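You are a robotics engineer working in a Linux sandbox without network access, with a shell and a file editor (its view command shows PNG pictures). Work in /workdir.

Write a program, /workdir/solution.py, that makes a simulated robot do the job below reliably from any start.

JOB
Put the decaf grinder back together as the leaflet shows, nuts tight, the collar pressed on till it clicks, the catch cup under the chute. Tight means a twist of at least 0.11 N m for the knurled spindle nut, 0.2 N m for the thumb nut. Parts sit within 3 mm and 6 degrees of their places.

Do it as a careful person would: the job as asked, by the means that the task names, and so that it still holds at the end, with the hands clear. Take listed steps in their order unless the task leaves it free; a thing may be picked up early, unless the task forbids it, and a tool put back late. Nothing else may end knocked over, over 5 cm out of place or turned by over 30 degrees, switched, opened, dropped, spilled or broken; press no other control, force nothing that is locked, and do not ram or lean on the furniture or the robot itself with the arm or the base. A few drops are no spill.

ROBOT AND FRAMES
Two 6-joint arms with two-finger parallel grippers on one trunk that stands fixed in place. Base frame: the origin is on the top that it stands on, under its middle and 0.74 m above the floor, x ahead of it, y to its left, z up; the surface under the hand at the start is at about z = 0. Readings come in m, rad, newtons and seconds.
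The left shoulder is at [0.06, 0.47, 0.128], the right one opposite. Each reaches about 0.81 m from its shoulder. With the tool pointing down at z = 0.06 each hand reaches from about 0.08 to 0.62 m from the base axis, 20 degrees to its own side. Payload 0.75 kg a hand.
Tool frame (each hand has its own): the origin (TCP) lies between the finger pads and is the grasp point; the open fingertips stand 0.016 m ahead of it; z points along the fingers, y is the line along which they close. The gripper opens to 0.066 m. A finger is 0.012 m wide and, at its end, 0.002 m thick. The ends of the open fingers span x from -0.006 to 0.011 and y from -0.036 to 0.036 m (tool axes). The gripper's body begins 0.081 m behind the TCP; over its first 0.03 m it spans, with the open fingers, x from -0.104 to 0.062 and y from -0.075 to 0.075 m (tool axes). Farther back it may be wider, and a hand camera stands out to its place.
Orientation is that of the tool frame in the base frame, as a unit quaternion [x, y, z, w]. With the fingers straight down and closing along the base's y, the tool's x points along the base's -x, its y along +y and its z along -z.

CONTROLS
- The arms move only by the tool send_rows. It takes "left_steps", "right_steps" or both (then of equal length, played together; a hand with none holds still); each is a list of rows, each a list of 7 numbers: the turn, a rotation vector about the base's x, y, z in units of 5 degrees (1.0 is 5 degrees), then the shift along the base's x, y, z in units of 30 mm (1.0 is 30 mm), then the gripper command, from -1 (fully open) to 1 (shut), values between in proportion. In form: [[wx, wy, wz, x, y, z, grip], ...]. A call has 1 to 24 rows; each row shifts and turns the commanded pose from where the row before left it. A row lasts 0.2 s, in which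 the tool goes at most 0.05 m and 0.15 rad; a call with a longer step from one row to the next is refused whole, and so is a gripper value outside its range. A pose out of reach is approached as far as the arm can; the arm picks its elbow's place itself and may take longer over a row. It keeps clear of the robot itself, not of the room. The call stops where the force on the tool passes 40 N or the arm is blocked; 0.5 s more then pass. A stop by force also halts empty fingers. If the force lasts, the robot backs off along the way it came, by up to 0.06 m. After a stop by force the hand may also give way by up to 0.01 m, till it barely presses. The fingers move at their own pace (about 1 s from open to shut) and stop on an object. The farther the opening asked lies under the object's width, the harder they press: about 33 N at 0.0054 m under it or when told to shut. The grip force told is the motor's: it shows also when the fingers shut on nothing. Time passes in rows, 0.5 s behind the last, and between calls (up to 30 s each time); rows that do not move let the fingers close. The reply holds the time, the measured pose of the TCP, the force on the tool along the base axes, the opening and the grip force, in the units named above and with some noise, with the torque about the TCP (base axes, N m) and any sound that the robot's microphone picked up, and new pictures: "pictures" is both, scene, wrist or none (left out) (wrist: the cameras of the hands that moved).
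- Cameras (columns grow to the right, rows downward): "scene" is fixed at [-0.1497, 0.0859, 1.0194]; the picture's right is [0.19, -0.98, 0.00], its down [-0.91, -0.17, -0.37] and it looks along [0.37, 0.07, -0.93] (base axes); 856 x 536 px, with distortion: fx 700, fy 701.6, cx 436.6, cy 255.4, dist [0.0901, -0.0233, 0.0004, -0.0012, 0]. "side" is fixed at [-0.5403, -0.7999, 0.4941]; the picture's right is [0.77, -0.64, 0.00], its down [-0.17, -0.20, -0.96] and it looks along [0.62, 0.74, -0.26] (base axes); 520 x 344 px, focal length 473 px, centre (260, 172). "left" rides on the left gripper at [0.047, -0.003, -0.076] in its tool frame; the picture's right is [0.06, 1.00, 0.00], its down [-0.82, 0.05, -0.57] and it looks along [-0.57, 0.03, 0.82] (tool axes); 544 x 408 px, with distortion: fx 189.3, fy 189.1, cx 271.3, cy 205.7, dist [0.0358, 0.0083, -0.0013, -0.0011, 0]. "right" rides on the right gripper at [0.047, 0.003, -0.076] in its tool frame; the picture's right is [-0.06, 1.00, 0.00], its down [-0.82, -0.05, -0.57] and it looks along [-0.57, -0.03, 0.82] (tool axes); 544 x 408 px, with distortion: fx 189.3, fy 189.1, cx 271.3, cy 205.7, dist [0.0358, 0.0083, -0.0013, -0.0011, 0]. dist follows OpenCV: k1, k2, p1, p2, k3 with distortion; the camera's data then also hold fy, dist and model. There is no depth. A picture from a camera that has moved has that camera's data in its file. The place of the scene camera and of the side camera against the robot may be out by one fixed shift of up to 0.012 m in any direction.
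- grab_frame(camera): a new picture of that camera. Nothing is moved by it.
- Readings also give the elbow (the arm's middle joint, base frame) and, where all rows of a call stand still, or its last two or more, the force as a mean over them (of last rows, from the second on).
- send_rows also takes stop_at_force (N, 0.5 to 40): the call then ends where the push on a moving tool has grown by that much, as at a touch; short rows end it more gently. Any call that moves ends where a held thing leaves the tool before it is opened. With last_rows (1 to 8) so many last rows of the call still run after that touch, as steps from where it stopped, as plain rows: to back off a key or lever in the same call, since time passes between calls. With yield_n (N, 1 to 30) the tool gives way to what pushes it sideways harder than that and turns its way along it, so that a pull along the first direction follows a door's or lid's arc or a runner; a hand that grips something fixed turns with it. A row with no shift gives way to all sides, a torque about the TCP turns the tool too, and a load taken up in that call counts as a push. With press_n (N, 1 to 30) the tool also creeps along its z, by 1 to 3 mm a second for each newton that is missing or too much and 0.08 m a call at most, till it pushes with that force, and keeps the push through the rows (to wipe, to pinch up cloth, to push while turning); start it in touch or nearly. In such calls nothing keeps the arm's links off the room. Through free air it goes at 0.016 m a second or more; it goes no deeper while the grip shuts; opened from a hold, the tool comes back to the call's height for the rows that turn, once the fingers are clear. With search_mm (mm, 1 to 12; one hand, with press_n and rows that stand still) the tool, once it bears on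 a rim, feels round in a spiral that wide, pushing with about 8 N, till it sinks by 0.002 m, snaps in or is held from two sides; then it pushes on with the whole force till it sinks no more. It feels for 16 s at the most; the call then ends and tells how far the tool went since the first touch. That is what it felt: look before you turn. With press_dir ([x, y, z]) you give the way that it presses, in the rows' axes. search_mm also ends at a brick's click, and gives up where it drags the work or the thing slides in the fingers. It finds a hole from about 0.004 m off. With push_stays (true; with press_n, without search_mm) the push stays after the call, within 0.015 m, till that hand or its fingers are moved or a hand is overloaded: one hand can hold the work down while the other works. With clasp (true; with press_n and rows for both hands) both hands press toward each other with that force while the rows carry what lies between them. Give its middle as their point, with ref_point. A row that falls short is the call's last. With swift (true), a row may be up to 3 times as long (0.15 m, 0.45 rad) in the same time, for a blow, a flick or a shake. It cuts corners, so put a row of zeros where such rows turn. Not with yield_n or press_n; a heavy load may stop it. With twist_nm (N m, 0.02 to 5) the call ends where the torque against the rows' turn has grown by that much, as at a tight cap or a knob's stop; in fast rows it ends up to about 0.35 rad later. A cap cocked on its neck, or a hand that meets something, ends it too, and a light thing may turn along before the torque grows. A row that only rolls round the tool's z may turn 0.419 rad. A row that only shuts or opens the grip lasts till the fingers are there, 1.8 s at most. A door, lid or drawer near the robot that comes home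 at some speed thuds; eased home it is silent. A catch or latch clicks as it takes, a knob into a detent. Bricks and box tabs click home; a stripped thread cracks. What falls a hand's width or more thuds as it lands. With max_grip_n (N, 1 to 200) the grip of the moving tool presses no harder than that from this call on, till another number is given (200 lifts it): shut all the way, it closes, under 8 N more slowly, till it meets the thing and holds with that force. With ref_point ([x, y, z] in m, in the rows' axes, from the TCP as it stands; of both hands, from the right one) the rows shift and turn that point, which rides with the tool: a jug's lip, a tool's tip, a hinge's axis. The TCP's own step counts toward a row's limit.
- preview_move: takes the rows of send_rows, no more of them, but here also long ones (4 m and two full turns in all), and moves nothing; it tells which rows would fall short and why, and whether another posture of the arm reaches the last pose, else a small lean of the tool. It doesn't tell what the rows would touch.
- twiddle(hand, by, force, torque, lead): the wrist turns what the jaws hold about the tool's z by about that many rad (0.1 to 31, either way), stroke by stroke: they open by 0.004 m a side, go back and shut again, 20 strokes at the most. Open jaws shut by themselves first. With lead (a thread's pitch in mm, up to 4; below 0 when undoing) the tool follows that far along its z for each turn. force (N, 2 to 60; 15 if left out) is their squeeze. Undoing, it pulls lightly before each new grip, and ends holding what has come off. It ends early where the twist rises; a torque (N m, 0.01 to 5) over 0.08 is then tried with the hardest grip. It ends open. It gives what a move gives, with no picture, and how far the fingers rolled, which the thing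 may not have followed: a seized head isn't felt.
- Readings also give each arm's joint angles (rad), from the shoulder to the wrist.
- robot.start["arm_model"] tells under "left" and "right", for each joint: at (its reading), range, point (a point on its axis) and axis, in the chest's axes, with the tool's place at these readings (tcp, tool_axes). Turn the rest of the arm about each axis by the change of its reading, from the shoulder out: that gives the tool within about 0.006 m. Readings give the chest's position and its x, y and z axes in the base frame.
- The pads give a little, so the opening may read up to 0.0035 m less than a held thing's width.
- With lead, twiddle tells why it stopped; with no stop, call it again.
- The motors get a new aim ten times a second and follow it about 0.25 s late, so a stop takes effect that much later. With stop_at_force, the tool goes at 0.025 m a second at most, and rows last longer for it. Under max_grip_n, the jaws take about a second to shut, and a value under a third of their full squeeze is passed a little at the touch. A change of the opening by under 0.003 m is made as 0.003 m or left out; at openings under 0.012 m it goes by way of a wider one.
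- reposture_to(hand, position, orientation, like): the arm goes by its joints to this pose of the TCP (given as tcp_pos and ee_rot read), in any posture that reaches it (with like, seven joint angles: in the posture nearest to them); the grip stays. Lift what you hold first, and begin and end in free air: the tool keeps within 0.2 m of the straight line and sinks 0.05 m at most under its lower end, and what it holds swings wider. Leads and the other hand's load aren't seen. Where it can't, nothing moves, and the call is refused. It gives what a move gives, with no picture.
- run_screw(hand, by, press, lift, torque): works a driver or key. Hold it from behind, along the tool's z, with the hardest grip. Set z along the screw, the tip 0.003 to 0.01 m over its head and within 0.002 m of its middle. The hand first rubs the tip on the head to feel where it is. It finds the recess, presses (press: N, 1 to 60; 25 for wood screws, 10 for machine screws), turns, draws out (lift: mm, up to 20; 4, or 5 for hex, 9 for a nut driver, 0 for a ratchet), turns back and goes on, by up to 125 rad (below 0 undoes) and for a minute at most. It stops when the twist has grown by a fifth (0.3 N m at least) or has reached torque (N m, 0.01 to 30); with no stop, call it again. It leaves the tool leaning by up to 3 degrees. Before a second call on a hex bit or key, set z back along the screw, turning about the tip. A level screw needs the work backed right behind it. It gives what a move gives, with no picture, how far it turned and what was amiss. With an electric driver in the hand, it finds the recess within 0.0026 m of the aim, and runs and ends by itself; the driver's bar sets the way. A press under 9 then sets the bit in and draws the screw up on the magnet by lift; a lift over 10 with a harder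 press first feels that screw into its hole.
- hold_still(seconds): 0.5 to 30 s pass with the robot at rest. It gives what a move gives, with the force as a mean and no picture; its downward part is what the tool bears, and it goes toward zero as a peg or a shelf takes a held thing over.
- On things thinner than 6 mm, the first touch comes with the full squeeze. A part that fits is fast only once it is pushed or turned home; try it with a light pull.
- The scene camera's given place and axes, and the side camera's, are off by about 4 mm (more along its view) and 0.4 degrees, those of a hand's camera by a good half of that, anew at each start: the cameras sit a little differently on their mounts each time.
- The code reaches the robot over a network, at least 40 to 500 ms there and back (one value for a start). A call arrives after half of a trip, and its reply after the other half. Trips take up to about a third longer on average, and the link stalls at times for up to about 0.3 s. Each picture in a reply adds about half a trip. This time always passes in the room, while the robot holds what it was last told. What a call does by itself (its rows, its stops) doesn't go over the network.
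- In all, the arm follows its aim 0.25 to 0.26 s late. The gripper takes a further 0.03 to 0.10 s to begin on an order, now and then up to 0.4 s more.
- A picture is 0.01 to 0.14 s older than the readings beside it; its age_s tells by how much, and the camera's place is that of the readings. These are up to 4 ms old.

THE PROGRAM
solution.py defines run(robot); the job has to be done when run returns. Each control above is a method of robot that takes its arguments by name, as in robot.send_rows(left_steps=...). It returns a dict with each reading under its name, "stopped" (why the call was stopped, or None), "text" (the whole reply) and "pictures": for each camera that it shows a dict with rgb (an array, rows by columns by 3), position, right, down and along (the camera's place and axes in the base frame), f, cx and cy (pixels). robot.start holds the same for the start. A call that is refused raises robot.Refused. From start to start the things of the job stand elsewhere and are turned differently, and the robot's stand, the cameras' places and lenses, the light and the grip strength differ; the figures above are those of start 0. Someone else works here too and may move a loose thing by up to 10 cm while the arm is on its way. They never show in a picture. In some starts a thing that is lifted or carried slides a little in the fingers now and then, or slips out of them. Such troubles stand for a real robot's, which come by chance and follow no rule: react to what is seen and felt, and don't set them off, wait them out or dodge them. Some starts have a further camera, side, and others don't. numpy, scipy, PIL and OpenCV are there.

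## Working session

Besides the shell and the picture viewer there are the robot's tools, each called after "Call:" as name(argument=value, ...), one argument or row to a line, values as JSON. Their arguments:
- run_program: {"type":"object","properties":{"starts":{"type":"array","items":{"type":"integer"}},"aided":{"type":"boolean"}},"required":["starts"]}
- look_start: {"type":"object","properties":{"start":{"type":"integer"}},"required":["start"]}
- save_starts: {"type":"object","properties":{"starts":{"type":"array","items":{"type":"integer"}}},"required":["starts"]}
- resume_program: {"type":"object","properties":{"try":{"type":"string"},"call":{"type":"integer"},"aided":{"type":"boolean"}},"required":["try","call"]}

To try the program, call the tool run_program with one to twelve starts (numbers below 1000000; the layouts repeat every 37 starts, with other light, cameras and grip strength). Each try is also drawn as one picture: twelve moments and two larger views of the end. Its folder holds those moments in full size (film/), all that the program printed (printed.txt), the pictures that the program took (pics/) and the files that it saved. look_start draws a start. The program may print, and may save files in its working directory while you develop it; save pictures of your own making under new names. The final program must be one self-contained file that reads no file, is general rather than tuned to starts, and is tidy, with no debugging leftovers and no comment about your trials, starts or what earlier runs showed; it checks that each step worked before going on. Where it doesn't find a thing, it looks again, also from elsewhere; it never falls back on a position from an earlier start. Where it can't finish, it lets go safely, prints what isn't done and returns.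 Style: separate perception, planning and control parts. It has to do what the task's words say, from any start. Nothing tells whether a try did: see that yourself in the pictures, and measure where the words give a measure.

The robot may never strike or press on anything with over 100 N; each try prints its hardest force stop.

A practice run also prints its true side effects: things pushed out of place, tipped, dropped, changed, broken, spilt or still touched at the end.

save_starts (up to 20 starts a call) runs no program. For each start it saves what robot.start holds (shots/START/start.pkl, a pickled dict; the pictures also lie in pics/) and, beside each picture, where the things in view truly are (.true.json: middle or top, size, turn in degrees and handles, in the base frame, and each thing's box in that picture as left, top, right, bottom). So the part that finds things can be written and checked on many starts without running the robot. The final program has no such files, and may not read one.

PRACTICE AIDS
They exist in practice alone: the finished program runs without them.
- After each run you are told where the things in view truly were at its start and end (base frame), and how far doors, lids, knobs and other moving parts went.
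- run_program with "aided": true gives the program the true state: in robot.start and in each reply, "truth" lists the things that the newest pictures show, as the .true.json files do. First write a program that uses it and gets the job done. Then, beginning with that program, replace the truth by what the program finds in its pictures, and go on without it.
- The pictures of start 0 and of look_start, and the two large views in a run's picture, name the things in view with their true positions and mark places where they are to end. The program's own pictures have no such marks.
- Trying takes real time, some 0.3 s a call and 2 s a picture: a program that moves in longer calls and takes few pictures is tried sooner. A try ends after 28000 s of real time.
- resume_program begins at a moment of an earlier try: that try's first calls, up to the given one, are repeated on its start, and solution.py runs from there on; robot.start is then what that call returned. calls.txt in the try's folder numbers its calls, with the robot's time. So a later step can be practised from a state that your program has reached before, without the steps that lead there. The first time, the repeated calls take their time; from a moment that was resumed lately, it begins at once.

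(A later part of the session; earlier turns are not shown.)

```bash
cd /workdir; wc -l src/*.py; cat dev/mk.sh; ls; ls dev
```

```text
   137 src/a_geometry.py
   110 src/b_robot.py
   339 src/c_grinder.py
   177 src/d_fit.py
   133 src/e_survey.py
   137 src/f_overhead.py
   214 src/g_bench.py
   403 src/k_plan.py
   337 src/m_arm.py
   508 src/p_job.py
    11 src/z_run.py
  2506 total
#!/bin/bash
# mk.sh [dev files...] : builds solution.py
cd /workdir; cat src/[a-y]_*.py > solution.py; for f in "$@"; do cat $f >> solution.py; done; python3 -m py_compile solution.py && rm -rf __pycache__
dev
pics
runs
shots
solution.py
src
start0
S.pkl
V.pkl
V2.pkl
a1.py
a2.py
a3.py
a4.py
a5.py
a6.py
a7.py
a8.py
b1.py
b2.py
b3.py
ba.py
c1.py
c2.py
c3.py
c4.py
c5.py
c6.py
c7.py
c8.py
c9.py
d1.py
d2.py
d3.py
d4.pkl
d4.py
d5.py
d6.py
d7.py
dlib.py
e1.py
e2.py
e3.py
e4.py
e5.py
e_flip.py
e_go.py
e_res.py
e_self.py
e_top.py
e_up.py
f1.py
f2.py
f3.py
f4.py
f5.py
f6.py
geo.py
h.py
k1.py
k2.py
k3.py
k4.py
k5.py
k6.py
k7.py
k8.py
kin.py
l1.py
lib.py
mk.sh
mont.py
old.py
p1.py
p2.py
p3.py
p4.py
p5.py
q1.py
r.py
s1.py
s2.py
s3.py
s4.py
s5.py
s6.py
s7.py
s8.py
s9.py
sba.py
show.py
st.py
t1.py
t10.py
t11.py
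t12.py
t13.py
t14.py
t15.py
t16.py
t17.py
t18.out
t18.py
t19.py
t2.py
t3.py
t4.py
t5.py
t6.py
t7.py
t8.py
t9.py
tr.py
tr2.py
v
x0.py
x1.py
x2.py
x3.py
x4.py
x5.py
x6.py
x7.py
x8.py
x9.py
xlib.py
```

```bash
cd /workdir; cat src/a_geometry.py src/b_robot.py src/c_grinder.py
```

```text
"""Put the decaf grinder back together as its leaflet shows.

The file has six parts: geometry, the models of robot and grinder, perception, planning, control, and the job.
Lengths are in metres and poses are 4 x 4 matrices. A twist is a turn (rotation vector) followed by a shift.
"""
from contextlib import suppress
from copy import copy
from dataclasses import dataclass, replace
from functools import cache
from itertools import cycle, islice, product

import cv2
import numpy as np
from scipy.linalg import block_diag
from scipy.optimize import linear_sum_assignment
from scipy.spatial import ConvexHull
from scipy.spatial.transform import Rotation

MM = 0.001
DOWN = np.array([0.0, 0.0, -1.0])


class Stuck(Exception):
    """The job cannot go on."""


class Mishap(Exception):
    """A try at a step has failed, and the step has to begin again."""


class Slipped(Mishap):
    """A part has left the fingers."""


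# ======================================================================================================================
# Geometry
# ======================================================================================================================

def pose(turn=(0, 0, 0), shift=(0, 0, 0)):
    matrix = np.eye(4)
    matrix[:3, :3] = cv2.Rodrigues(np.array(turn, float))[0]
    matrix[:3, 3] = shift
    return matrix


def upright(x=0.0, y=0.0, z=0.0, yaw=0.0):
    return pose((0, 0, yaw), (x, y, z))


def twisted(twist):
    return pose(twist[:3], twist[3:])


def inverse(matrix):
    result = np.eye(4)
    result[:3, :3] = matrix[:3, :3].T
    result[:3, 3] = -matrix[:3, :3].T @ matrix[:3, 3]
    return result


def carry(matrix, points):
    return np.asarray(points, float) @ matrix[:3, :3].T + matrix[:3, 3]


def turn_of(rotation):
    return Rotation.from_matrix(rotation[:3, :3]).as_rotvec()


def twist_between(first, second):
    """The twist, in the axes of the first pose, that leads to the second."""
    step = inverse(first) @ second
    return np.r_[turn_of(step), step[:3, 3]]


def adjoint(matrix):
    """Maps small twists in the axes of a pose to twists in the axes of its parent."""
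    result = np.zeros((6, 6))
    result[:3, :3] = result[3:, 3:] = matrix[:3, :3]
    result[3:, :3] = np.cross(matrix[:3, 3], matrix[:3, :3].T).T
    return result


def lifted(matrix, height):
    return upright(z=height) @ matrix


def heading(vector):
    return np.arctan2(vector[1], vector[0])


def wrapped(angle, period=2 * np.pi):
    return (angle + period / 2) % period - period / 2


def gap(first, second):
    """Distance between two places, seen from above."""
    return np.hypot(first[0] - second[0], first[1] - second[1])


def circle(radius, z=0.0, count=12, centre=(0.0, 0.0)):
    angles = np.arange(count) * 2 * np.pi / count
    return np.c_[centre[0] + radius * np.cos(angles), centre[1] + radius * np.sin(angles), np.full(count, z)]


def corners(low, high):
    return np.array(list(product(*zip(low, high))), float)


class Solid:
    """A convex body, given by its corners."""

    def __init__(self, points, margin=0.0):
        self.points = np.asarray(points, float)
        planes = np.unique(ConvexHull(self.points).equations.round(7), axis=0)
        self.normals, self.offsets = planes[:, :3], planes[:, 3] - margin

    def moved(self, place):
        solid = copy(self)
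        solid.points, solid.normals = carry(place, self.points), self.normals @ place[:3, :3].T
        solid.offsets = self.offsets - solid.normals @ place[:3, 3]
        return solid

    def gap(self, point):
        return (self.normals @ point + self.offsets).max()

    def hides(self, eye, points):
        """Which of the points the eye cannot see past this body."""
        start = self.normals @ eye + self.offsets
        slope = (points - eye) @ self.normals.T
        crossing = -start / np.where(np.abs(slope) < 1e-12, 1e-12, slope)
        enters = np.where(slope < 0, crossing, 0).max(axis=1)
        leaves = np.where(slope >= 0, crossing, 1).min(axis=1)
        return enters < np.minimum(leaves, 1) - 1e-3


def cylinder(radius, height, margin=0.0):
    return Solid(np.r_[circle(1.02 * radius), circle(1.02 * radius, height)], margin)


# ======================================================================================================================
# Model of the robot
# ======================================================================================================================

SIDES = ("left", "right")
MIRROR = {"left": -1.0, "right": 1.0}
SHOULDER = {"left": np.array([0.06, 0.47, 0.128]), "right": np.array([0.06, -0.47, 0.128])}
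UPPER_ARM, FOREARM, HAND = np.array([0.05955, 0.0, 0.3]), 0.3, 0.1997
JOINTS_LOW = np.array([-2.9, -1.6, 0.5, -2.6, 0.25, -2.95])
JOINTS_HIGH = np.array([2.9, 1.16, 2.85, 2.6, 2.14, 2.95])
FULL_OPENING = 0.066
FINGERTIP = 16.3 * MM
FINGER = np.array([[8.68, 0.15, 16.35], [-1.75, 0.13, 16.34], [19.82, 24.1, -38.91], [-25.17, 6.2, -53.72],
                   [-1.7, 2.0, 16.3], [8.7, 2.0, 16.3], [-27.0, 28.0, -54.0], [21.0, 42.0, -60.0],
                   [-28.0, 42.0, -78.0], [21.0, 42.0, -78.0], [-28.0, 8.0, -78.0], [10.0, 12.0, -78.0]]) * MM
FINGER_SOLID = Solid(FINGER, margin=1.2 * MM)


def camera_mount(side):
    """Where a hand's camera is meant to sit in the tool frame."""
    roll = np.radians(90 + 3.46 * MIRROR[side])
    return pose((0, 0, roll), (47.0 * MM, 2.82 * MM * MIRROR[side], -76.0 * MM)) @ pose((np.radians(-35.13), 0, 0))


def finger_poses(opening):
    """The frames of both fingers in the tool frame; the second is mirrored."""
    return [np.diag([1.0, sign, 1.0, 1.0]) @ upright(y=opening / 2) for sign in (1, -1)]


def links(side, joints):
    """The frame of each joint of an arm, and last the tool's."""
    mirror = MIRROR[side]
    steps = [((0, 0, mirror * joints[0]), SHOULDER[side]), ((0, joints[1], 0), (0, 0, 0)),
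             ((0, joints[2], 0), UPPER_ARM), ((0, 0, mirror * joints[3]), (0, 0, FOREARM)),
             ((0, joints[4], 0), (0, 0, 0)), ((0, 0, mirror * joints[5]), (0, 0, 0)), ((0, 0, 0), (0, 0, HAND))]
    frames = [np.eye(4)]
    for turn, shift in steps:
        frames.append(frames[-1] @ pose(turn, shift))
    return frames[1:]


def forward(side, joints):
    return links(side, joints)[-1]


def joint_twists(side, joints):
    """The tool's pose, and the twist in its own axes that each joint gives it."""
    *frames, tool = links(side, joints)
    axes = np.array([frame[:3, 1] if k in (1, 2, 4) else MIRROR[side] * frame[:3, 2] for k, frame in enumerate(frames)])
    shifts = np.cross(axes, [tool[:3, 3] - frame[:3, 3] for frame in frames])
    return tool, np.vstack([(axes @ tool[:3, :3]).T, (shifts @ tool[:3, :3]).T])


def backward(side, tool):
    """The joint angles, elbow up, that give a tool pose; the arm is stretched where it is too short."""
    wrist = tool[:3, 3] - HAND * tool[:3, 2] - SHOULDER[side]
    upper, kink = np.linalg.norm(UPPER_ARM), np.arctan2(UPPER_ARM[0], UPPER_ARM[2])
    bend = np.arccos(np.clip((wrist @ wrist - upper ** 2 - FOREARM ** 2) / (2 * upper * FOREARM), -1, 1))
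    lean = np.arctan2(np.hypot(*wrist[:2]), wrist[2]) - np.arctan2(FOREARM * np.sin(bend), upper + FOREARM * np.cos(bend))
    hand = (pose((0, 0, heading(wrist))) @ pose((0, lean + bend, 0)))[:3, :3].T @ tool[:3, :3]
    mirror = MIRROR[side]
    return np.array([mirror * heading(wrist), lean - kink, bend + kink, mirror * np.arctan2(hand[1, 2], hand[0, 2]),
                     np.arccos(np.clip(hand[2, 2], -1, 1)), mirror * np.arctan2(hand[2, 1], -hand[2, 0])])


def joint_room(joints):
    """How far the nearest joint is from the end of its useful range."""
    return min((joints - JOINTS_LOW).min(), (JOINTS_HIGH - joints).min())


def pointing_down(place, yaw=0.0, tilt=0.0):
    """A tool pose. The camera looks along the heading yaw; tilt swings the fingers forward that way."""
    return pose((0, 0, yaw), place) @ pose((0, np.pi - tilt, 0))


def box_points(low, high, spacing=0.018):
    """Points on the faces of a box."""
    points = np.array(list(product(*[np.linspace(a, b, 2 + int((b - a) / spacing)) for a, b in zip(low, high)])))
    return points[((points == low) | (points == high)).any(axis=1)]


def finger_points():
    heights = np.array([11, 3, -6, -17, -30, -45, -60, -76])
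    back, front, outside = (np.interp(-heights, (-16.3, 39, 60), sizes)
                            for sizes in ((-1.8, -22, -28), (8.7, 20, 21), (2, 24, 42)))
    return np.array([[a + share * (b - a), y, z] for a, b, outer, z in zip(back, front, outside, heights)
                     for share in (0, 0.5, 1) for y in (0, outer)]) * MM


HAND_BOXES = np.array([[[-38, -75, -150], [38, 75, -80]], [[30, -22, -110], [63, 22, -66]],
                       [[-105, -26, -150], [-38, 26, -92]]]) * MM
HAND_POINTS, FINGER_POINTS = np.concatenate([box_points(*box) for box in HAND_BOXES]), finger_points()
PLINTHS = [solid.moved(upright(*SHOULDER[side][:2])) for side in SIDES
           for solid in (cylinder(0.108, 0.02), cylinder(0.062, 0.17))]
TRUNK = cylinder(0.055, 1.0)
# The robot refuses moves that come this near to its own plinths.
KEEP_OUT = [solid.moved(upright(*SHOULDER[side][:2])) for side in SIDES
            for solid in (Solid(np.r_[circle(0.122, 0.0, 24), circle(0.116, 0.079, 24)]), cylinder(0.062, 0.17))]


def arm_balls(side, joints, tool, opening):
    """Centres and radii of balls that cover an arm, with the room that each of its parts needs."""
    frames = links(side, joints)
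    shoulder, elbow, wrist = (frames[k][:3, 3] for k in (1, 2, 4))
    bones = np.r_[np.linspace(shoulder, elbow, 6)[4:], np.linspace(elbow, wrist, 9), np.linspace(wrist, tool[:3, 3], 9)[1:3]]
    fingers = np.concatenate([carry(tool @ frame, FINGER_POINTS) for frame in finger_poses(opening)])
    return (np.r_[bones, carry(tool, HAND_POINTS), fingers],
            np.repeat([0.05, 0.007, 0.0025], [len(bones), len(HAND_POINTS), len(fingers)]))


# ======================================================================================================================
# Model of the grinder
# ======================================================================================================================

def rim(radius, z, centre=(0.0, 0.0)):
    """Points and tangents of a level circle; a negative radius gives the edge of a hole."""
    points = circle(abs(radius), z, int(np.clip(abs(radius) / (0.35 * MM), 16, 56)), centre)
    tangents = np.cross([0, 0, 1], points - [*centre, z]) / radius
    return points, tangents


def line(start, end, count):
    start, end = np.array(start, float), np.array(end, float)
    points = start + ((np.arange(count) + 0.5) / count)[:, None] * (end - start)
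    return points, np.tile((end - start) / np.linalg.norm(end - start), (count, 1))


def strip(start, end, width, count):
    """Both long edges of a level strip."""
    start, end = np.array(start, float), np.array(end, float)
    across = np.cross(end - start, [0, 0, 1]) * width / 2 / np.linalg.norm(end - start)
    return joined([line(start + across, end + across, count), line(end - across, start - across, count)])


def joined(edges):
    return tuple(np.concatenate(column) for column in zip(*edges))


def chosen(edges, keep):
    return edges[0][keep], edges[1][keep]


def box_outline(low, high, rounding, eye, axes):
    """Those edges of a rounded box, along the given axes, that stand against the background for this eye."""
    low, high = np.array(low) + rounding, np.array(high) - rounding
    edges = [(np.zeros((0, 3)), np.zeros((0, 3)))]
    for axis, first, second in product(axes, (-1, 1), (-1, 1)):
        across, signs = [(axis + 1) % 3, (axis + 2) % 3], np.array([first, second])
        start = low.copy()
        start[across] = np.where(signs > 0, high[across], low[across])
        toward = (eye - start)[across] * signs
        options = wrapped(heading(toward) + np.array([-1, 1]) * np.arccos(min(1, rounding / np.hypot(*toward))))
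        angle = options[np.abs(options - np.pi / 4).argmin()]
        if 0.1 < angle < np.pi / 2 - 0.1:
            outward = np.zeros(3)
            outward[across] = signs * [np.cos(angle), np.sin(angle)]
            ends = [start + rounding * outward, start + rounding * outward + np.eye(3)[axis] * (high - low)[axis]]
            order = 1 if np.cross(ends[1] - ends[0], eye - start) @ outward > 0 else -1
            edges.append(line(*ends[::order], max(4, int((high - low)[axis] / (8 * MM)))))
    return joined(edges)


class Motor:
    """The motor in its own frame: the origin lies under the middle of the plate, and the chute points along -y."""
    plate = np.array([[-94.8, -90.6, 0.0], [94.8, 90.6, 13.4]]) * MM
    body = np.array([[-87.4, -18.5, 0.0], [87.4, 85.6, 100.0]]) * MM
    plate_rounding, body_rounding = 6.6 * MM, 8.9 * MM
    spindle = np.array([0.0, 31.0, 154.1]) * MM
    stud = np.array([66.0, 31.0, 119.3]) * MM
    spindle_tip, stud_tip = 3.2 * MM, 3.1 * MM
    rail_end = np.array([29.4, -73.0, 19.0]) * MM
    rail_width = 3.65 * MM
    cup_stop = -24.0 * MM
    tint = (-0.35, -0.36, -0.41)
    chute = np.array([[-8.0, -50.0, 77.0], [8.0, -18.0, 100.0]]) * MM
    blocks = [Solid(corners(*body), 2 * MM), Solid(corners(*chute), 2 * MM)]

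    def __init__(self):
        self.bare_posts = [self.spindle, self.stud, self.stud * [-1, 1, 1]]
        self.fitted, self.covers = [], {}
        self.solids = [Solid(corners(*box)) for box in (self.plate, self.body, self.chute)]
        self.solids += [cylinder(4 * MM, post[2] + MM).moved(upright(*post[:2])) for post in self.bare_posts]
        self.solids.append(Solid(corners(self.rail_end * [-1.07, 1, 0], self.rail_end * [1.07, 0, 1])))

    def cover(self, step, height):
        """Notes that a step's part stands on the motor, with its foot at a height."""
        self.bare_posts = [post for post in self.bare_posts
                           if gap(post, step.place) > 0.01 or post[2] > height + step.kind.height + 0.01]
        self.covers[step] = [solid.moved(step.at(height)) for solid in step.kind.solids]

    def edges(self, eye):
        """The motor's own edges and those of the parts that sit firmly on it, as far as no part hides them."""
        edges = {None: self._own_edges(eye)}
        for step in self.fitted:
            if step.kind in FIRM_KINDS:
                foot = step.at(step.seat)[:3, 3]
                points, tangents = step.kind.edges(eye - foot)
                edges[step] = points + foot, tangents
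        for owner, (step, solids) in product(list(edges), self.covers.items()):
            for solid in solids if step is not owner else []:
                edges[owner] = chosen(edges[owner], ~solid.hides(eye, edges[owner][0]))
        return joined(edges.values())

    def _own_edges(self, eye):
        rails = [strip(end, [end[0], self.cup_stop - 3 * MM, end[2]], self.rail_width, 8)
                 for end in (self.rail_end, self.rail_end * [-1, 1, 1])]
        low = joined([box_outline(*self.plate, self.plate_rounding, eye, (0, 1)), *rails])
        edges = [chosen(low, ~np.any([block.hides(eye, low[0]) for block in self.blocks], axis=0))]
        body = box_outline(*self.body, self.body_rounding, eye, (0, 1, 2))
        behind = body[0] + (body[0] - eye) * ((body[0][:, 2] - self.plate[1, 2]) / (eye[2] - body[0][:, 2]))[:, None]
        edges.append(chosen(body, (np.abs(behind[:, :2]) > self.plate[1, :2] + 4 * MM).any(axis=1)))
        for post in self.bare_posts:
            tip = rim(self.stud_tip if post[0] else self.spindle_tip, post[2], post[:2])
            edges.append(chosen(tip, (tip[0] - post) @ (eye - post) < 0.06 * self.stud_tip * np.linalg.norm(eye - post)))
        return joined(edges)


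class Leaflet:
    """The leaflet stands like a tent. The origin lies under the middle of its face's foot, and y points behind it."""
    width, height, lean, depth = 0.42, 0.265, 0.152, 0.193
    tint = (0.45, -0.27, -0.37)
    solid = Solid([[x, *corner] for x, corner in product((-width / 2, width / 2), ((0, 0), (lean, height), (depth, 0)))])


class Fingers:
    """The edges of both fingers that the hand's own camera sees against the room."""

    def __init__(self, opening):
        tip, heel, front, back = FINGER[:4]
        one = joined([line(tip + 0.03 * (front - tip), tip + 0.7 * (front - tip), 16),
                      line(heel + 0.15 * (tip - heel), heel + 0.85 * (tip - heel), 6),
                      line(heel + 0.8 * (back - heel), heel + 0.03 * (back - heel), 16)])
        self.outline = joined([(carry(frame, one[0]), one[1] @ frame[:3, :3] * frame[1, 1])
                               for frame in finger_poses(opening)])

    def edges(self, _eye):
        return self.outline


class Kind:
    """A kind of loose part, standing upright on its own origin. Lengths are given in millimetres.

    rims: the radius and height of each edge that shows from above, the top's outer edge first.
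    grip: its width where it is held, and the height of the fingertips then.
    tint: the colour of its top, as Overhead measures it.
    """
    period, angle = None, 0.0

    def __init__(self, name, radius, height, rims, grip, tint):
        self.part, self.name, self.radius, self.height = self, name, radius * MM, height * MM
        self.rims = np.array(rims) * MM
        self.width, self.tip = np.array(grip) * MM
        self.tint = tint
        self.outline = joined([rim(*each) for each in self.rims] + self.details())
        self.crown = cylinder(self.rims[0, 0], self.rims[0, 1], margin=0.5 * MM)
        self.solids = [cylinder(self.radius, self.height)]

    @property
    def corners(self):
        return np.concatenate([solid.points for solid in self.solids])

    def details(self):
        return []

    def pinch_height(self, fingertips):
        return (fingertips + self.height) / 2

    def edges(self, eye):
        points = self.outline[0]
        return chosen(self.outline, (points[:, 2] > self.rims[0, 1] - MM) | ~self.crown.hides(eye, points))


class Tube(Kind):
    """A short tube with rounded rims, which are sharp only where they stand against the background."""

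    def edges(self, eye):
        (outer, top), (hole, _) = self.rims
        head, foot, mouth, outlet = rim(outer, top), rim(outer, 0.0), rim(hole, top), rim(hole, MM)
        facing = head[0][:, :2] @ eye[:2] / outer - outer
        at_top = outlet[0] + (eye - outlet[0]) * (top - MM) / (eye[2] - MM)
        return joined([chosen(head, facing < 0), chosen(foot, facing > 0), mouth,
                       chosen(outlet, np.hypot(*at_top[:, :2].T) < -hole - 0.8 * MM)])


class Housing(Kind):
    period = np.pi
    ear = np.array([66.0, 12.0, 8.0]) * MM

    def __init__(self, *sizes):
        super().__init__(*sizes)
        reach, radius, height = self.ear
        self.solids.append(Solid(corners((-reach - radius, -radius, 0), (reach + radius, radius, height))))

    def details(self):
        reach, radius, height = self.ear
        edges = []
        for x in (-reach, reach):
            eye = rim(radius, height, (x, 0))
            edges += [rim(-4.25 * MM, height, (x, 0)), chosen(eye, np.abs(eye[0][:, 0]) > reach - 0.7 * radius)]
        return edges


class Sweeper(Kind):
    period = np.pi / 2

    def details(self):
        return [strip(end * [0.6, 0.6, 1], end, 2.5 * MM, 5) for end in circle(16.5 * MM, self.height, 4)]


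BEARING = Tube("brass bearing", 10.5, 8, [(10.45, 8), (-4.47, 8)], (21, 1.2), (0, -0.07, 0.41))
SWEEPER = Sweeper("sweeper", 17.4, 9, [(7.68, 9), (-4.42, 9), (17.45, 2.6)], (34.6, 1.0), (0.35, -0.27, -0.38))
CONE = Kind("cone burr", 17.3, 20, [(8.92, 20), (-4.45, 20)], (34.6, 0.8), (-0.14, -0.24, -0.39))
BUSH = Tube("red bush", 8.8, 9, [(8.48, 9), (-4.44, 9)], (17.4, 1.2), (-0.46, 0.42, -0.3))
SPINDLE_NUT = Tube("knurled spindle nut", 10.6, 12, [(10.0, 12), (-4.28, 12)], (20.6, 2.0), (-0.76, -0.18, -0.32))
HOUSING = Housing("burr housing", 28.6, 34, [(28.38, 34), (-24.85, 34)], (57, 16), (0.04, -0.22, -0.34))
THUMB_NUT = Kind("thumb nut", 12.7, 14, [(12.5, 14), (-4.2, 14)], (25, 2.5), (0.1, -0.05, 0.43))
RING = Kind("ring burr", 24.2, 28, [(23.96, 28), (-18.22, 28)], (48, 20.5), (0, -0.24, -0.41))
COLLAR = Kind("grind collar", 32.7, 30, [(25.72, 30), (-20.3, 30), (32.43, 18.4)], (52, 21), (-0.58, -0.23, -0.41))
HOPPER = Kind("bean hopper", 29, 75, [(29.0, 75), (-26.15, 75)], (58, 52), (-0.13, 0.16, 0.22))
LID = Kind("knobbed lid", 29.2, 28, [(9.55, 27), (29.2, 8.7)], (20, 15), (-0.63, -0.28, -0.47))
CUP = Kind("catch cup", 26, 58, [(25.75, 57.4)], (51, 33), (0, -0.24, -0.37))
KINDS = (BEARING, SWEEPER, CONE, BUSH, SPINDLE_NUT, HOUSING, THUMB_NUT, RING, COLLAR, HOPPER, LID, CUP)
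FIRM_KINDS = (SPINDLE_NUT, HOUSING, THUMB_NUT, COLLAR, HOPPER)


@dataclass
class Build:
    """A round part from all sides, in millimetres and degrees.

    sides: the radius and height at the foot and at the top of each stretch of its outside, from the foot up.
    bores: the radius of the hole in its foot and in its top. waist: a height at which it is widest.
    rests: the angles by which it can tip over and come to rest.
    """
    sides: list
    bores: tuple
    waist: float
    rests: tuple


BUILDS = {BEARING: Build([(10.5, 0, 10.5, 8)], (4.45, 4.45), 5, (90,)),
          SWEEPER: Build([(17.4, 0, 17.4, 2.6), (7.7, 2.6, 7.7, 9)], (4.4, 4.4), 2, (90, 180)),
          CONE: Build([(17.3, 0, 17.3, 3), (17.3, 3, 8.9, 20)], (4.45, 4.45), 2.5, (116, 180)),
          BUSH: Build([(8.6, 0, 8.6, 9)], (4.45, 4.45), 5.5, (90,)),
          SPINDLE_NUT: Build([(10.3, 0, 10.3, 12)], (4.3, 4.3), 7, (90,)),
          THUMB_NUT: Build([(7.5, 0, 7.5, 6), (12.5, 6, 12.5, 14)], (4.2, 4.2), 10, (50, 90, 180)),
          RING: Build([(24, 0, 24, 28)], (18.2, 18.2), 16, (90,)),
          HOPPER: Build([(20, 0, 20, 11), (29, 11, 29, 75)], (17, 26.15), 45, (90, 180)),
          LID: Build([(25.7, 0, 25.7, 6), (29.2, 6, 29.2, 9), (5.5, 9, 5.5, 16), (10, 16, 10, 28)], (0, 0), 7.5, (135, 180)),
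          CUP: Build([(25.75, 0, 25.75, 58)], (0, 24), 32, (90, 180))}


class Fallen(Kind):
    """A round part that has tipped by an angle, with its top toward x. The origin lies on the floor under its waist."""

    def __init__(self, part, angle):
        build = BUILDS[part]
        self.part, self.angle, self.name, self.tint = part, angle, part.name, part.tint
        self.period = 2 * np.pi if np.sin(angle) > 0.01 else None
        self.sides = np.array(build.sides) * MM
        ends = np.unique(self.sides.reshape(-1, 2), axis=0)
        tipped = pose((0, angle, 0)) @ upright(z=-build.waist * MM)
        hull = carry(tipped, np.concatenate([circle(*end) for end in ends]))
        self.inner = lifted(tipped, -hull[:, 2].min())
        self.solids = [Solid(hull - [0, 0, hull[:, 2].min()])]
        self.radius, self.height, self.waist = np.hypot(*hull[:, :2].T).max(), np.ptp(hull[:, 2]), -hull[:, 2].min()
        self.width, self.tip = 2 * ends[:, 0].max(), max(MM, self.waist - 0.01)
        holes = [rim(-bore * MM, z) for bore, z in zip(build.bores, (0, part.height)) if bore]
        self.outline = joined([rim(*end) for end in ends] + holes)
        self.cores = [Solid(np.r_[circle(*side[:2], 24), circle(*side[2:], 24)], -0.15 * MM) for side in self.sides]

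    def pinch_height(self, fingertips):
        return max(fingertips, self.waist)

    def edges(self, eye):
        eye, edges = carry(inverse(self.inner), eye), [self.outline]
        for (foot, low, top, high), sign in product(self.sides, (-1, 1)):
            cosine = (foot - (foot - top) * (eye[2] - low) / (high - low)) / (np.hypot(*eye[:2]) + 1e-9)
            if abs(cosine) < 1:
                ends = carry(upright(yaw=heading(eye) + sign * np.arccos(cosine)), [[foot, 0, low], [top, 0, high]])
                edges.append(line(*ends[::sign], 2 + int((high - low) / (2.5 * MM))))
        edges = joined(edges)
        points, tangents = chosen(edges, ~np.any([core.hides(eye, edges[0]) for core in self.cores], axis=0))
        return carry(self.inner, points), tangents @ self.inner[:3, :3].T


fallen = cache(Fallen)


def forms(part):
    """All the ways in which a part may come to rest."""
    return [fallen(part, np.radians(angle)) for angle in (0, *BUILDS[part].rests)] if part in BUILDS else [part]


class Step:
    """A step of the leaflet: where a part goes in the motor's frame. Lengths are given in millimetres.

    entry and seat: the heights of the part's foot where it first meets what it goes on, and where it is home.
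    """

    def __init__(self, kind, place, entry, seat):
        self.kind, self.place, self.entry, self.seat = kind, np.array(place) * MM, entry * MM, seat * MM

    def at(self, height):
        return upright(*self.place, height)

    def path(self):
        """The part's poses, from where it hovers in free air to where the fingers let go."""
        return [self.at(self.entry + HOVER), self.at(self.entry), self.at(self.seat)]


class OverSpindle(Step):
    """A part that has to pass over the spindle before it meets its seat."""

    def path(self):
        return [self.at(max(self.entry, SPINDLE_TOP + 4 * MM) + HOVER), self.at(self.entry), self.at(self.seat)]


class Screwing(Step):
    """A nut. Its thread begins at the height start, and it has to end with the given twist."""
    PITCH, LIFT = 1.25 * MM, 1.5 * MM

    def __init__(self, kind, place, entry, start, seat, twist):
        super().__init__(kind, place, entry, seat)
        self.start, self.twist = start * MM, twist


class Clicking(OverSpindle):
    """A part that is pressed home."""


class Sliding(Step):
    """A part that slides in along the motor's y."""
    RUN = 0.027

    def path(self):
        outside = upright(y=-self.RUN) @ self.at(self.entry)
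        return [lifted(outside, Motor.body[1, 2]), lifted(outside, Motor.body[1, 2] / 2), outside, self.at(self.entry)]


HOVER = 0.025
SPINDLE, SPINDLE_TOP = (0, 31), 155 * MM
STEPS = (Step(BEARING, SPINDLE, 155, 100), Step(SWEEPER, SPINDLE, 155, 108), Step(CONE, SPINDLE, 155, 117),
         Step(BUSH, SPINDLE, 155, 137), Screwing(SPINDLE_NUT, SPINDLE, 155, 154.4, 146.8, 0.11),
         OverSpindle(HOUSING, SPINDLE, 120, 100),
         Screwing(THUMB_NUT, (-66, 31), 120, 115.5, 108, 0.2), Screwing(THUMB_NUT, (66, 31), 120, 115.5, 108, 0.2),
         OverSpindle(RING, SPINDLE, 134, 114), Clicking(COLLAR, SPINDLE, 140, 126),
         OverSpindle(HOPPER, SPINDLE, 156, 145), Step(LID, SPINDLE, 220, 213), Sliding(CUP, (0, -54.5), 15, 12))
```

```bash
cd /workdir; cat src/d_fit.py src/e_survey.py
```

```text
# ======================================================================================================================
# Perception: pictures, and models fitted to their edges
# ======================================================================================================================

def sample(image, pixels):
    flat = pixels.reshape(len(pixels), -1, 2).astype(np.float32)
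    values = cv2.remap(image, flat, None, cv2.INTER_LINEAR, borderMode=cv2.BORDER_REPLICATE)
    return values.reshape(pixels.shape[:-1] + image.shape[2:])


def grain_of(image):
    """The direction of the edge at each pixel, as a vector at the doubled angle; it is short where the edge is faint."""
    right, down = (cv2.Sobel(image, cv2.CV_32F, k, 1 - k, scale=1 / 8) for k in (1, 0))
    xx, yy, xy = (np.einsum("ijk,ijk->ij", *pair) for pair in ((right, right), (down, down), (right, down)))
    strength = np.sqrt(xx + yy) + 1e-3
    return np.dstack([xx - yy, 2 * xy]) / (strength * (strength + 14))[..., None]


def given_pose(picture):
    axes = np.array([picture["right"], picture["down"], picture["along"]], float).T
    return pose(turn_of(axes), picture["position"])


class View:
    """One picture. Points are given in the camera's frame: right, down and along."""

    def __init__(self, picture, rig, posture):
        self.rig, self.posture = rig, posture
        self.image = cv2.GaussianBlur(np.asarray(picture["rgb"], np.float32), (0, 0), 0.6)
        self.focal = np.array([picture["f"], picture.get("fy", picture["f"])])
        self.centre = np.array([picture["cx"], picture["cy"]])
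        self.distortion = picture.get("dist", (0.0,) * 5)
        self.size = np.array(self.image.shape[1::-1])
        self.screens = []
        self._grain = {}

    @property
    def camera(self):
        return self.rig.camera(self.posture)[0]

    def project(self, points):
        depth = np.maximum(points[..., 2], 1e-3)
        x, y = np.clip(points[..., 0] / depth, -3, 3), np.clip(points[..., 1] / depth, -3, 3)
        k1, k2, p1, p2, k3 = self.distortion
        square = x * x + y * y
        radial = 1 + square * (k1 + square * (k2 + square * k3))
        return self.centre + self.focal * np.stack([x * radial + 2 * p1 * x * y + p2 * (square + 2 * x * x),
                                                    y * radial + p1 * (square + 2 * y * y) + 2 * p2 * x * y], axis=-1)

    def frames(self, pixels, border=4):
        return ((pixels > border) & (pixels < self.size - 1 - border)).all(axis=-1)

    def shows(self, points):
        """Which points lie in the picture and behind none of its screens (solids, with their poses)."""
        shown = self.frames(self.project(points)) & (points[:, 2] > 0.02)
        for solid, place in self.screens:
            local = inverse(place)
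            shown &= ~solid.hides(local[:3, 3], carry(local, points))
        return shown

    def grain(self, blur):
        if not self._grain:
            self._grain[0] = grain_of(self.image)
        if blur not in self._grain:
            self._grain[blur] = cv2.GaussianBlur(self._grain[0], (0, 0), blur)
        return self._grain[blur]

    def nearest_edges(self, pixels, normals, reach):
        """The offset along each normal to the strongest edge near by, and a weight for it."""
        steps = np.arange(-reach - 1, reach + 1.01, 0.25)
        lines = pixels[:, None] + steps[None, :, None] * normals[:, None]
        along = normals[:, None, ::-1] * [-0.7, 0.7]
        profile = sum(sample(self.image, lines + k * along) for k in (-1, 0, 1)) / 3
        contrast, steps = np.linalg.norm(profile[:, 6:] - profile[:, :-6], axis=2), steps[3:-3]
        peaks = np.zeros_like(contrast)
        peaks[:, 1:-1] = (contrast[:, 1:-1] >= contrast[:, 2:]) & (contrast[:, 1:-1] > contrast[:, :-2])
        best = (contrast * peaks * np.exp(-0.5 * (steps / reach) ** 2)).argmax(axis=1).clip(1, len(steps) - 2)
        rows = np.arange(len(best))
        before, top, after = (contrast[rows, best + k] for k in (-1, 0, 1))
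        offsets = steps[best] + 0.25 * np.clip(0.5 * (before - after) / np.minimum(before - 2 * top + after, -1e-6), -1, 1)
        return offsets, np.clip((top - 4) / 14, 0, 1) * peaks[rows, best]


class Outline:
    """The visible edge points of a shape at a pose in a view, and how a twist of the shape moves their pixels."""

    def __init__(self, view, shape, place):
        points, tangents = shape.edges(inverse(place)[:3, 3])
        shown = view.shows(carry(place, points))
        self.share = shown.mean()
        self.points, tangents = points[shown], tangents[shown]
        self.pixels = view.project(carry(place, self.points))
        slopes = np.stack([view.project(carry(place, self.points + 1e-5 * axis)) - self.pixels for axis in np.eye(3)], 2) / 1e-5
        along = np.einsum("nij,nj->ni", slopes, tangents)
        self.normals = along[:, ::-1] * [-1, 1] / np.linalg.norm(along, axis=1, keepdims=True)
        self.motion = np.concatenate([np.cross(self.points[:, None], slopes), slopes], axis=2)
        self.outward_motion = np.einsum("ni,nij->nj", self.normals, self.motion)

    def support(self, view, twists, blur):
        """How well the picture's edges run along the outline after each of the twists."""
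        pixels = self.pixels + (twists @ self.motion.reshape(-1, 6).T).reshape(len(twists), -1, 2)
        doubled = np.c_[self.normals[:, 0] ** 2 - self.normals[:, 1] ** 2, 2 * self.normals.prod(axis=1)]
        return sample(view.grain(blur), pixels).reshape(len(twists), -1) @ doubled.ravel() / len(doubled)


@dataclass
class Fit:
    """A shape's pose in the camera's frame, with what the edges alone tell about twists from there."""
    place: np.ndarray
    quality: float = 0.0
    share: float = 0.0
    count: int = 0
    information: np.ndarray = None
    pull: np.ndarray = None

    def measurement(self, jitter):
        """The twist that the edges tell, and its information once the covariance jitter is allowed for."""
        kept = np.linalg.inv(np.eye(6) + self.information @ jitter)
        information = kept @ self.information
        return np.linalg.solve(information + np.eye(6), kept @ self.pull), information


def rough_fit(view, shape, guess, root):
    """Searches, on ever finer grids, those directions of doubt that move the outline by more than a pixel."""
    place, span = guess, None
    while True:
        outline = Outline(view, shape, place)
        if len(outline.points) < 12:
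            return place
        if span is None:
            _, sizes, ways = np.linalg.svd(outline.outward_motion @ root / np.sqrt(len(outline.points)), full_matrices=False)
            span, ways = 3.2 * sizes, ways @ root.T / np.maximum(sizes, 1e-6)[:, None]
        step = 0.7
        while np.prod(2 * np.floor(span / step) + 1) > 6000:
            step *= 1.1
        grid = np.array(list(product(*[np.arange(-count, count + 1) * step for count in np.floor(span / step)])))
        place = place @ twisted(grid[outline.support(view, grid @ ways, round(0.8 * step, 1)).argmax()] @ ways)
        if step < 0.9:
            return place
        span = np.minimum(span, 1.8 * step)


def fit_shape(view, shape, guess, doubt):
    """Fits a shape's edges, from a guess of its pose and the covariance of a twist from that guess."""
    place = rough_fit(view, shape, guess, np.linalg.cholesky(doubt))
    prior = np.zeros((7, 7))
    prior[:6, :6], prior[6, 6] = np.linalg.inv(doubt), 0.15 ** -2
    swell = 0.0
    for reach in (3.0, 2.0, 1.5, 1.5):
        outline = Outline(view, shape, place)
        if len(outline.points) < 12:
            return Fit(guess)
        offsets, trust = view.nearest_edges(outline.pixels, outline.normals, reach)
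        slopes = np.c_[outline.outward_motion, np.ones(len(offsets))]
        so_far, step = np.r_[twist_between(guess, place), 0.0], np.r_[np.zeros(6), swell]
        for _ in range(4):
            misses = offsets - slopes @ step
            weights = trust / (1 + (4 * misses / reach) ** 2) / (0.2 * reach) ** 2
            normal = slopes.T @ (slopes * weights[:, None])
            step = np.linalg.solve(normal + prior, slopes.T @ (weights * offsets) - prior @ so_far)
        place, swell = place @ twisted(step[:6]), step[6]
    misses = offsets - slopes @ step
    pull = slopes.T @ (weights * misses) - prior[6] * swell
    shared = normal[:6, 6] / (normal[6, 6] + prior[6, 6])
    return Fit(place, np.mean(trust * (np.abs(misses) < 0.7)), outline.share, len(offsets),
               normal[:6, :6] - np.outer(shared, normal[6, :6]), pull[:6] - shared * pull[6])


def refit(view, shape, fit):
    """Searches more widely round a fit, which may have caught the wrong edges."""
    from_middle = adjoint(upright(z=0.05))
    doubt = from_middle @ np.diag(np.square([0.015] * 3 + [0.002] * 3)) @ from_middle.T
    while (wider := fit_shape(view, shape, fit.place, doubt)).quality > fit.quality + 0.04:
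        fit = wider
    return fit


# ======================================================================================================================
# Perception: where the hands, cameras and things truly are
# ======================================================================================================================

class Unknowns:
    """Some numbers that the survey estimates, with a first guess and its standard deviations."""

    def __init__(self, guess, spread):
        self.guess, self.spread = np.array(guess, float), np.array(spread, float)
        self.value = self.guess.copy()


class ArmRig(Unknowns):
    """How an arm differs from its readings: joint offsets, a twist of its foot, and a twist of its camera."""

    def __init__(self, side):
        super().__init__(np.zeros(18), [0.015, 0.012, 0.015, 0.04, 0.04, 0.04, 0.006, 0.006, 0.001, 0.005, 0.005, 0.005,
                                        0.004, 0.004, 0.004, 0.0025, 0.0025, 0.0025])
        self.side = side

    def _foot(self):
        return pose(shift=SHOULDER[self.side]) @ twisted(self.value[6:12]) @ pose(shift=-SHOULDER[self.side])

    def mount(self):
        return camera_mount(self.side) @ twisted(self.value[12:])

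    def tool(self, joints):
        """The true tool pose at these readings."""
        return self._foot() @ forward(self.side, joints + self.value[:6])

    def joints(self, tool):
        """The readings at which the tool truly has this pose."""
        return backward(self.side, inverse(self._foot()) @ tool) - self.value[:6]

    def camera(self, joints):
        """The true camera pose, and the twist in its own axes that each unknown gives it."""
        tool, twists = joint_twists(self.side, joints + self.value[:6])
        mount = self.mount()
        from_foot = adjoint(inverse(tool @ mount) @ pose(shift=SHOULDER[self.side]))
        return self._foot() @ tool @ mount, np.c_[adjoint(inverse(mount)) @ twists, from_foot, np.eye(6)]


class FixedRig(Unknowns):
    """How a fixed camera differs from its given pose."""

    def __init__(self):
        super().__init__(np.zeros(6), [0.008] * 3 + [0.008] * 3)

    def camera(self, given):
        return given @ twisted(self.value), np.eye(6)


class Spot(Unknowns):
    """Where a thing stands on a level floor, which is mostly the table: x, y and yaw."""

    def __init__(self, x, y, yaw=0.0, spread=0.012, yaw_spread=0.06, floor=0.0):
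        super().__init__([x, y, yaw], [spread, spread, yaw_spread])
        self.floor = floor

    def pose(self):
        return upright(*self.value[:2], self.floor, self.value[2])

    def slopes(self):
        slopes = np.zeros((6, 3))
        slopes[3:5, :2], slopes[2, 2] = self.pose()[:2, :2].T, 1.0
        return slopes


class Survey:
    """Robust least squares over everything that the cameras have measured."""
    JITTER = np.diag(np.square([0.0012] * 3 + [0.0002, 0.0002, 0.0004]))

    def __init__(self):
        self.sightings = []
        self.columns, self.covariance = {}, np.zeros((0, 0))

    def _enrol(self, unknowns):
        if unknowns not in self.columns:
            start = len(self.covariance)
            self.columns[unknowns] = slice(start, start + len(unknowns.value))
            self.covariance = np.pad(self.covariance, (0, len(unknowns.value)))
            self.covariance[start:, start:] = np.diag(unknowns.spread ** 2)

    def _expect(self, rig, posture, spot):
        """The pose of a spot (or, for None, of the tool) in a camera's frame, and its slopes to all unknowns."""
        slopes = np.zeros((6, len(self.covariance)))
        if spot is None:
            place, camera_slopes = inverse(rig.mount()), np.eye(6, 18, 12)
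        else:
            camera, camera_slopes = rig.camera(posture)
            place = inverse(camera) @ spot.pose()
            slopes[:, self.columns[spot]] = spot.slopes()
        slopes[:, self.columns[rig]] = -adjoint(inverse(place)) @ camera_slopes
        return place, slopes

    def _jitter(self, place):
        into_shape = adjoint(inverse(place))
        return into_shape @ self.JITTER @ into_shape.T

    def measure(self, view, shape, spot):
        """Fits a shape where the survey expects it."""
        for unknowns in (view.rig, spot):
            if unknowns is not None:
                self._enrol(unknowns)
        place, slopes = self._expect(view.rig, view.posture, spot)
        return fit_shape(view, shape, place, slopes @ self.covariance @ slopes.T + self._jitter(place))

    def add(self, view, spot, fit):
        seen, information = fit.measurement(self._jitter(fit.place))
        self.sightings.append((view.rig, view.posture, spot, fit.place, information, seen))
        self.solve()

    def solve(self):
        used = {unknowns for sighting in self.sightings for unknowns in (sighting[0], sighting[2])}
        self.columns, self.covariance = {}, np.zeros((0, 0))
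        for unknowns in [item for sighting in self.sightings for item in (sighting[0], sighting[2]) if item in used - {None}]:
            self._enrol(unknowns)
        prior = 1 / np.diag(self.covariance)
        for turn in range(4):
            normal = np.diag(prior)
            pull = prior * np.concatenate([unknowns.guess - unknowns.value for unknowns in self.columns])
            for age, (rig, posture, spot, measured, information, seen) in enumerate(self.sightings[::-1]):
                place, slopes = self._expect(rig, posture, spot)
                miss = seen - twist_between(measured, place)
                weight = 1.0 if age == turn == 0 else 1 / (1 + miss @ information @ miss / 25)
                normal += weight * slopes.T @ information @ slopes
                pull += weight * slopes.T @ information @ miss
            self.covariance = np.linalg.inv(normal)
            step = self.covariance @ pull
            for unknowns, columns in self.columns.items():
                unknowns.value += step[columns]
```

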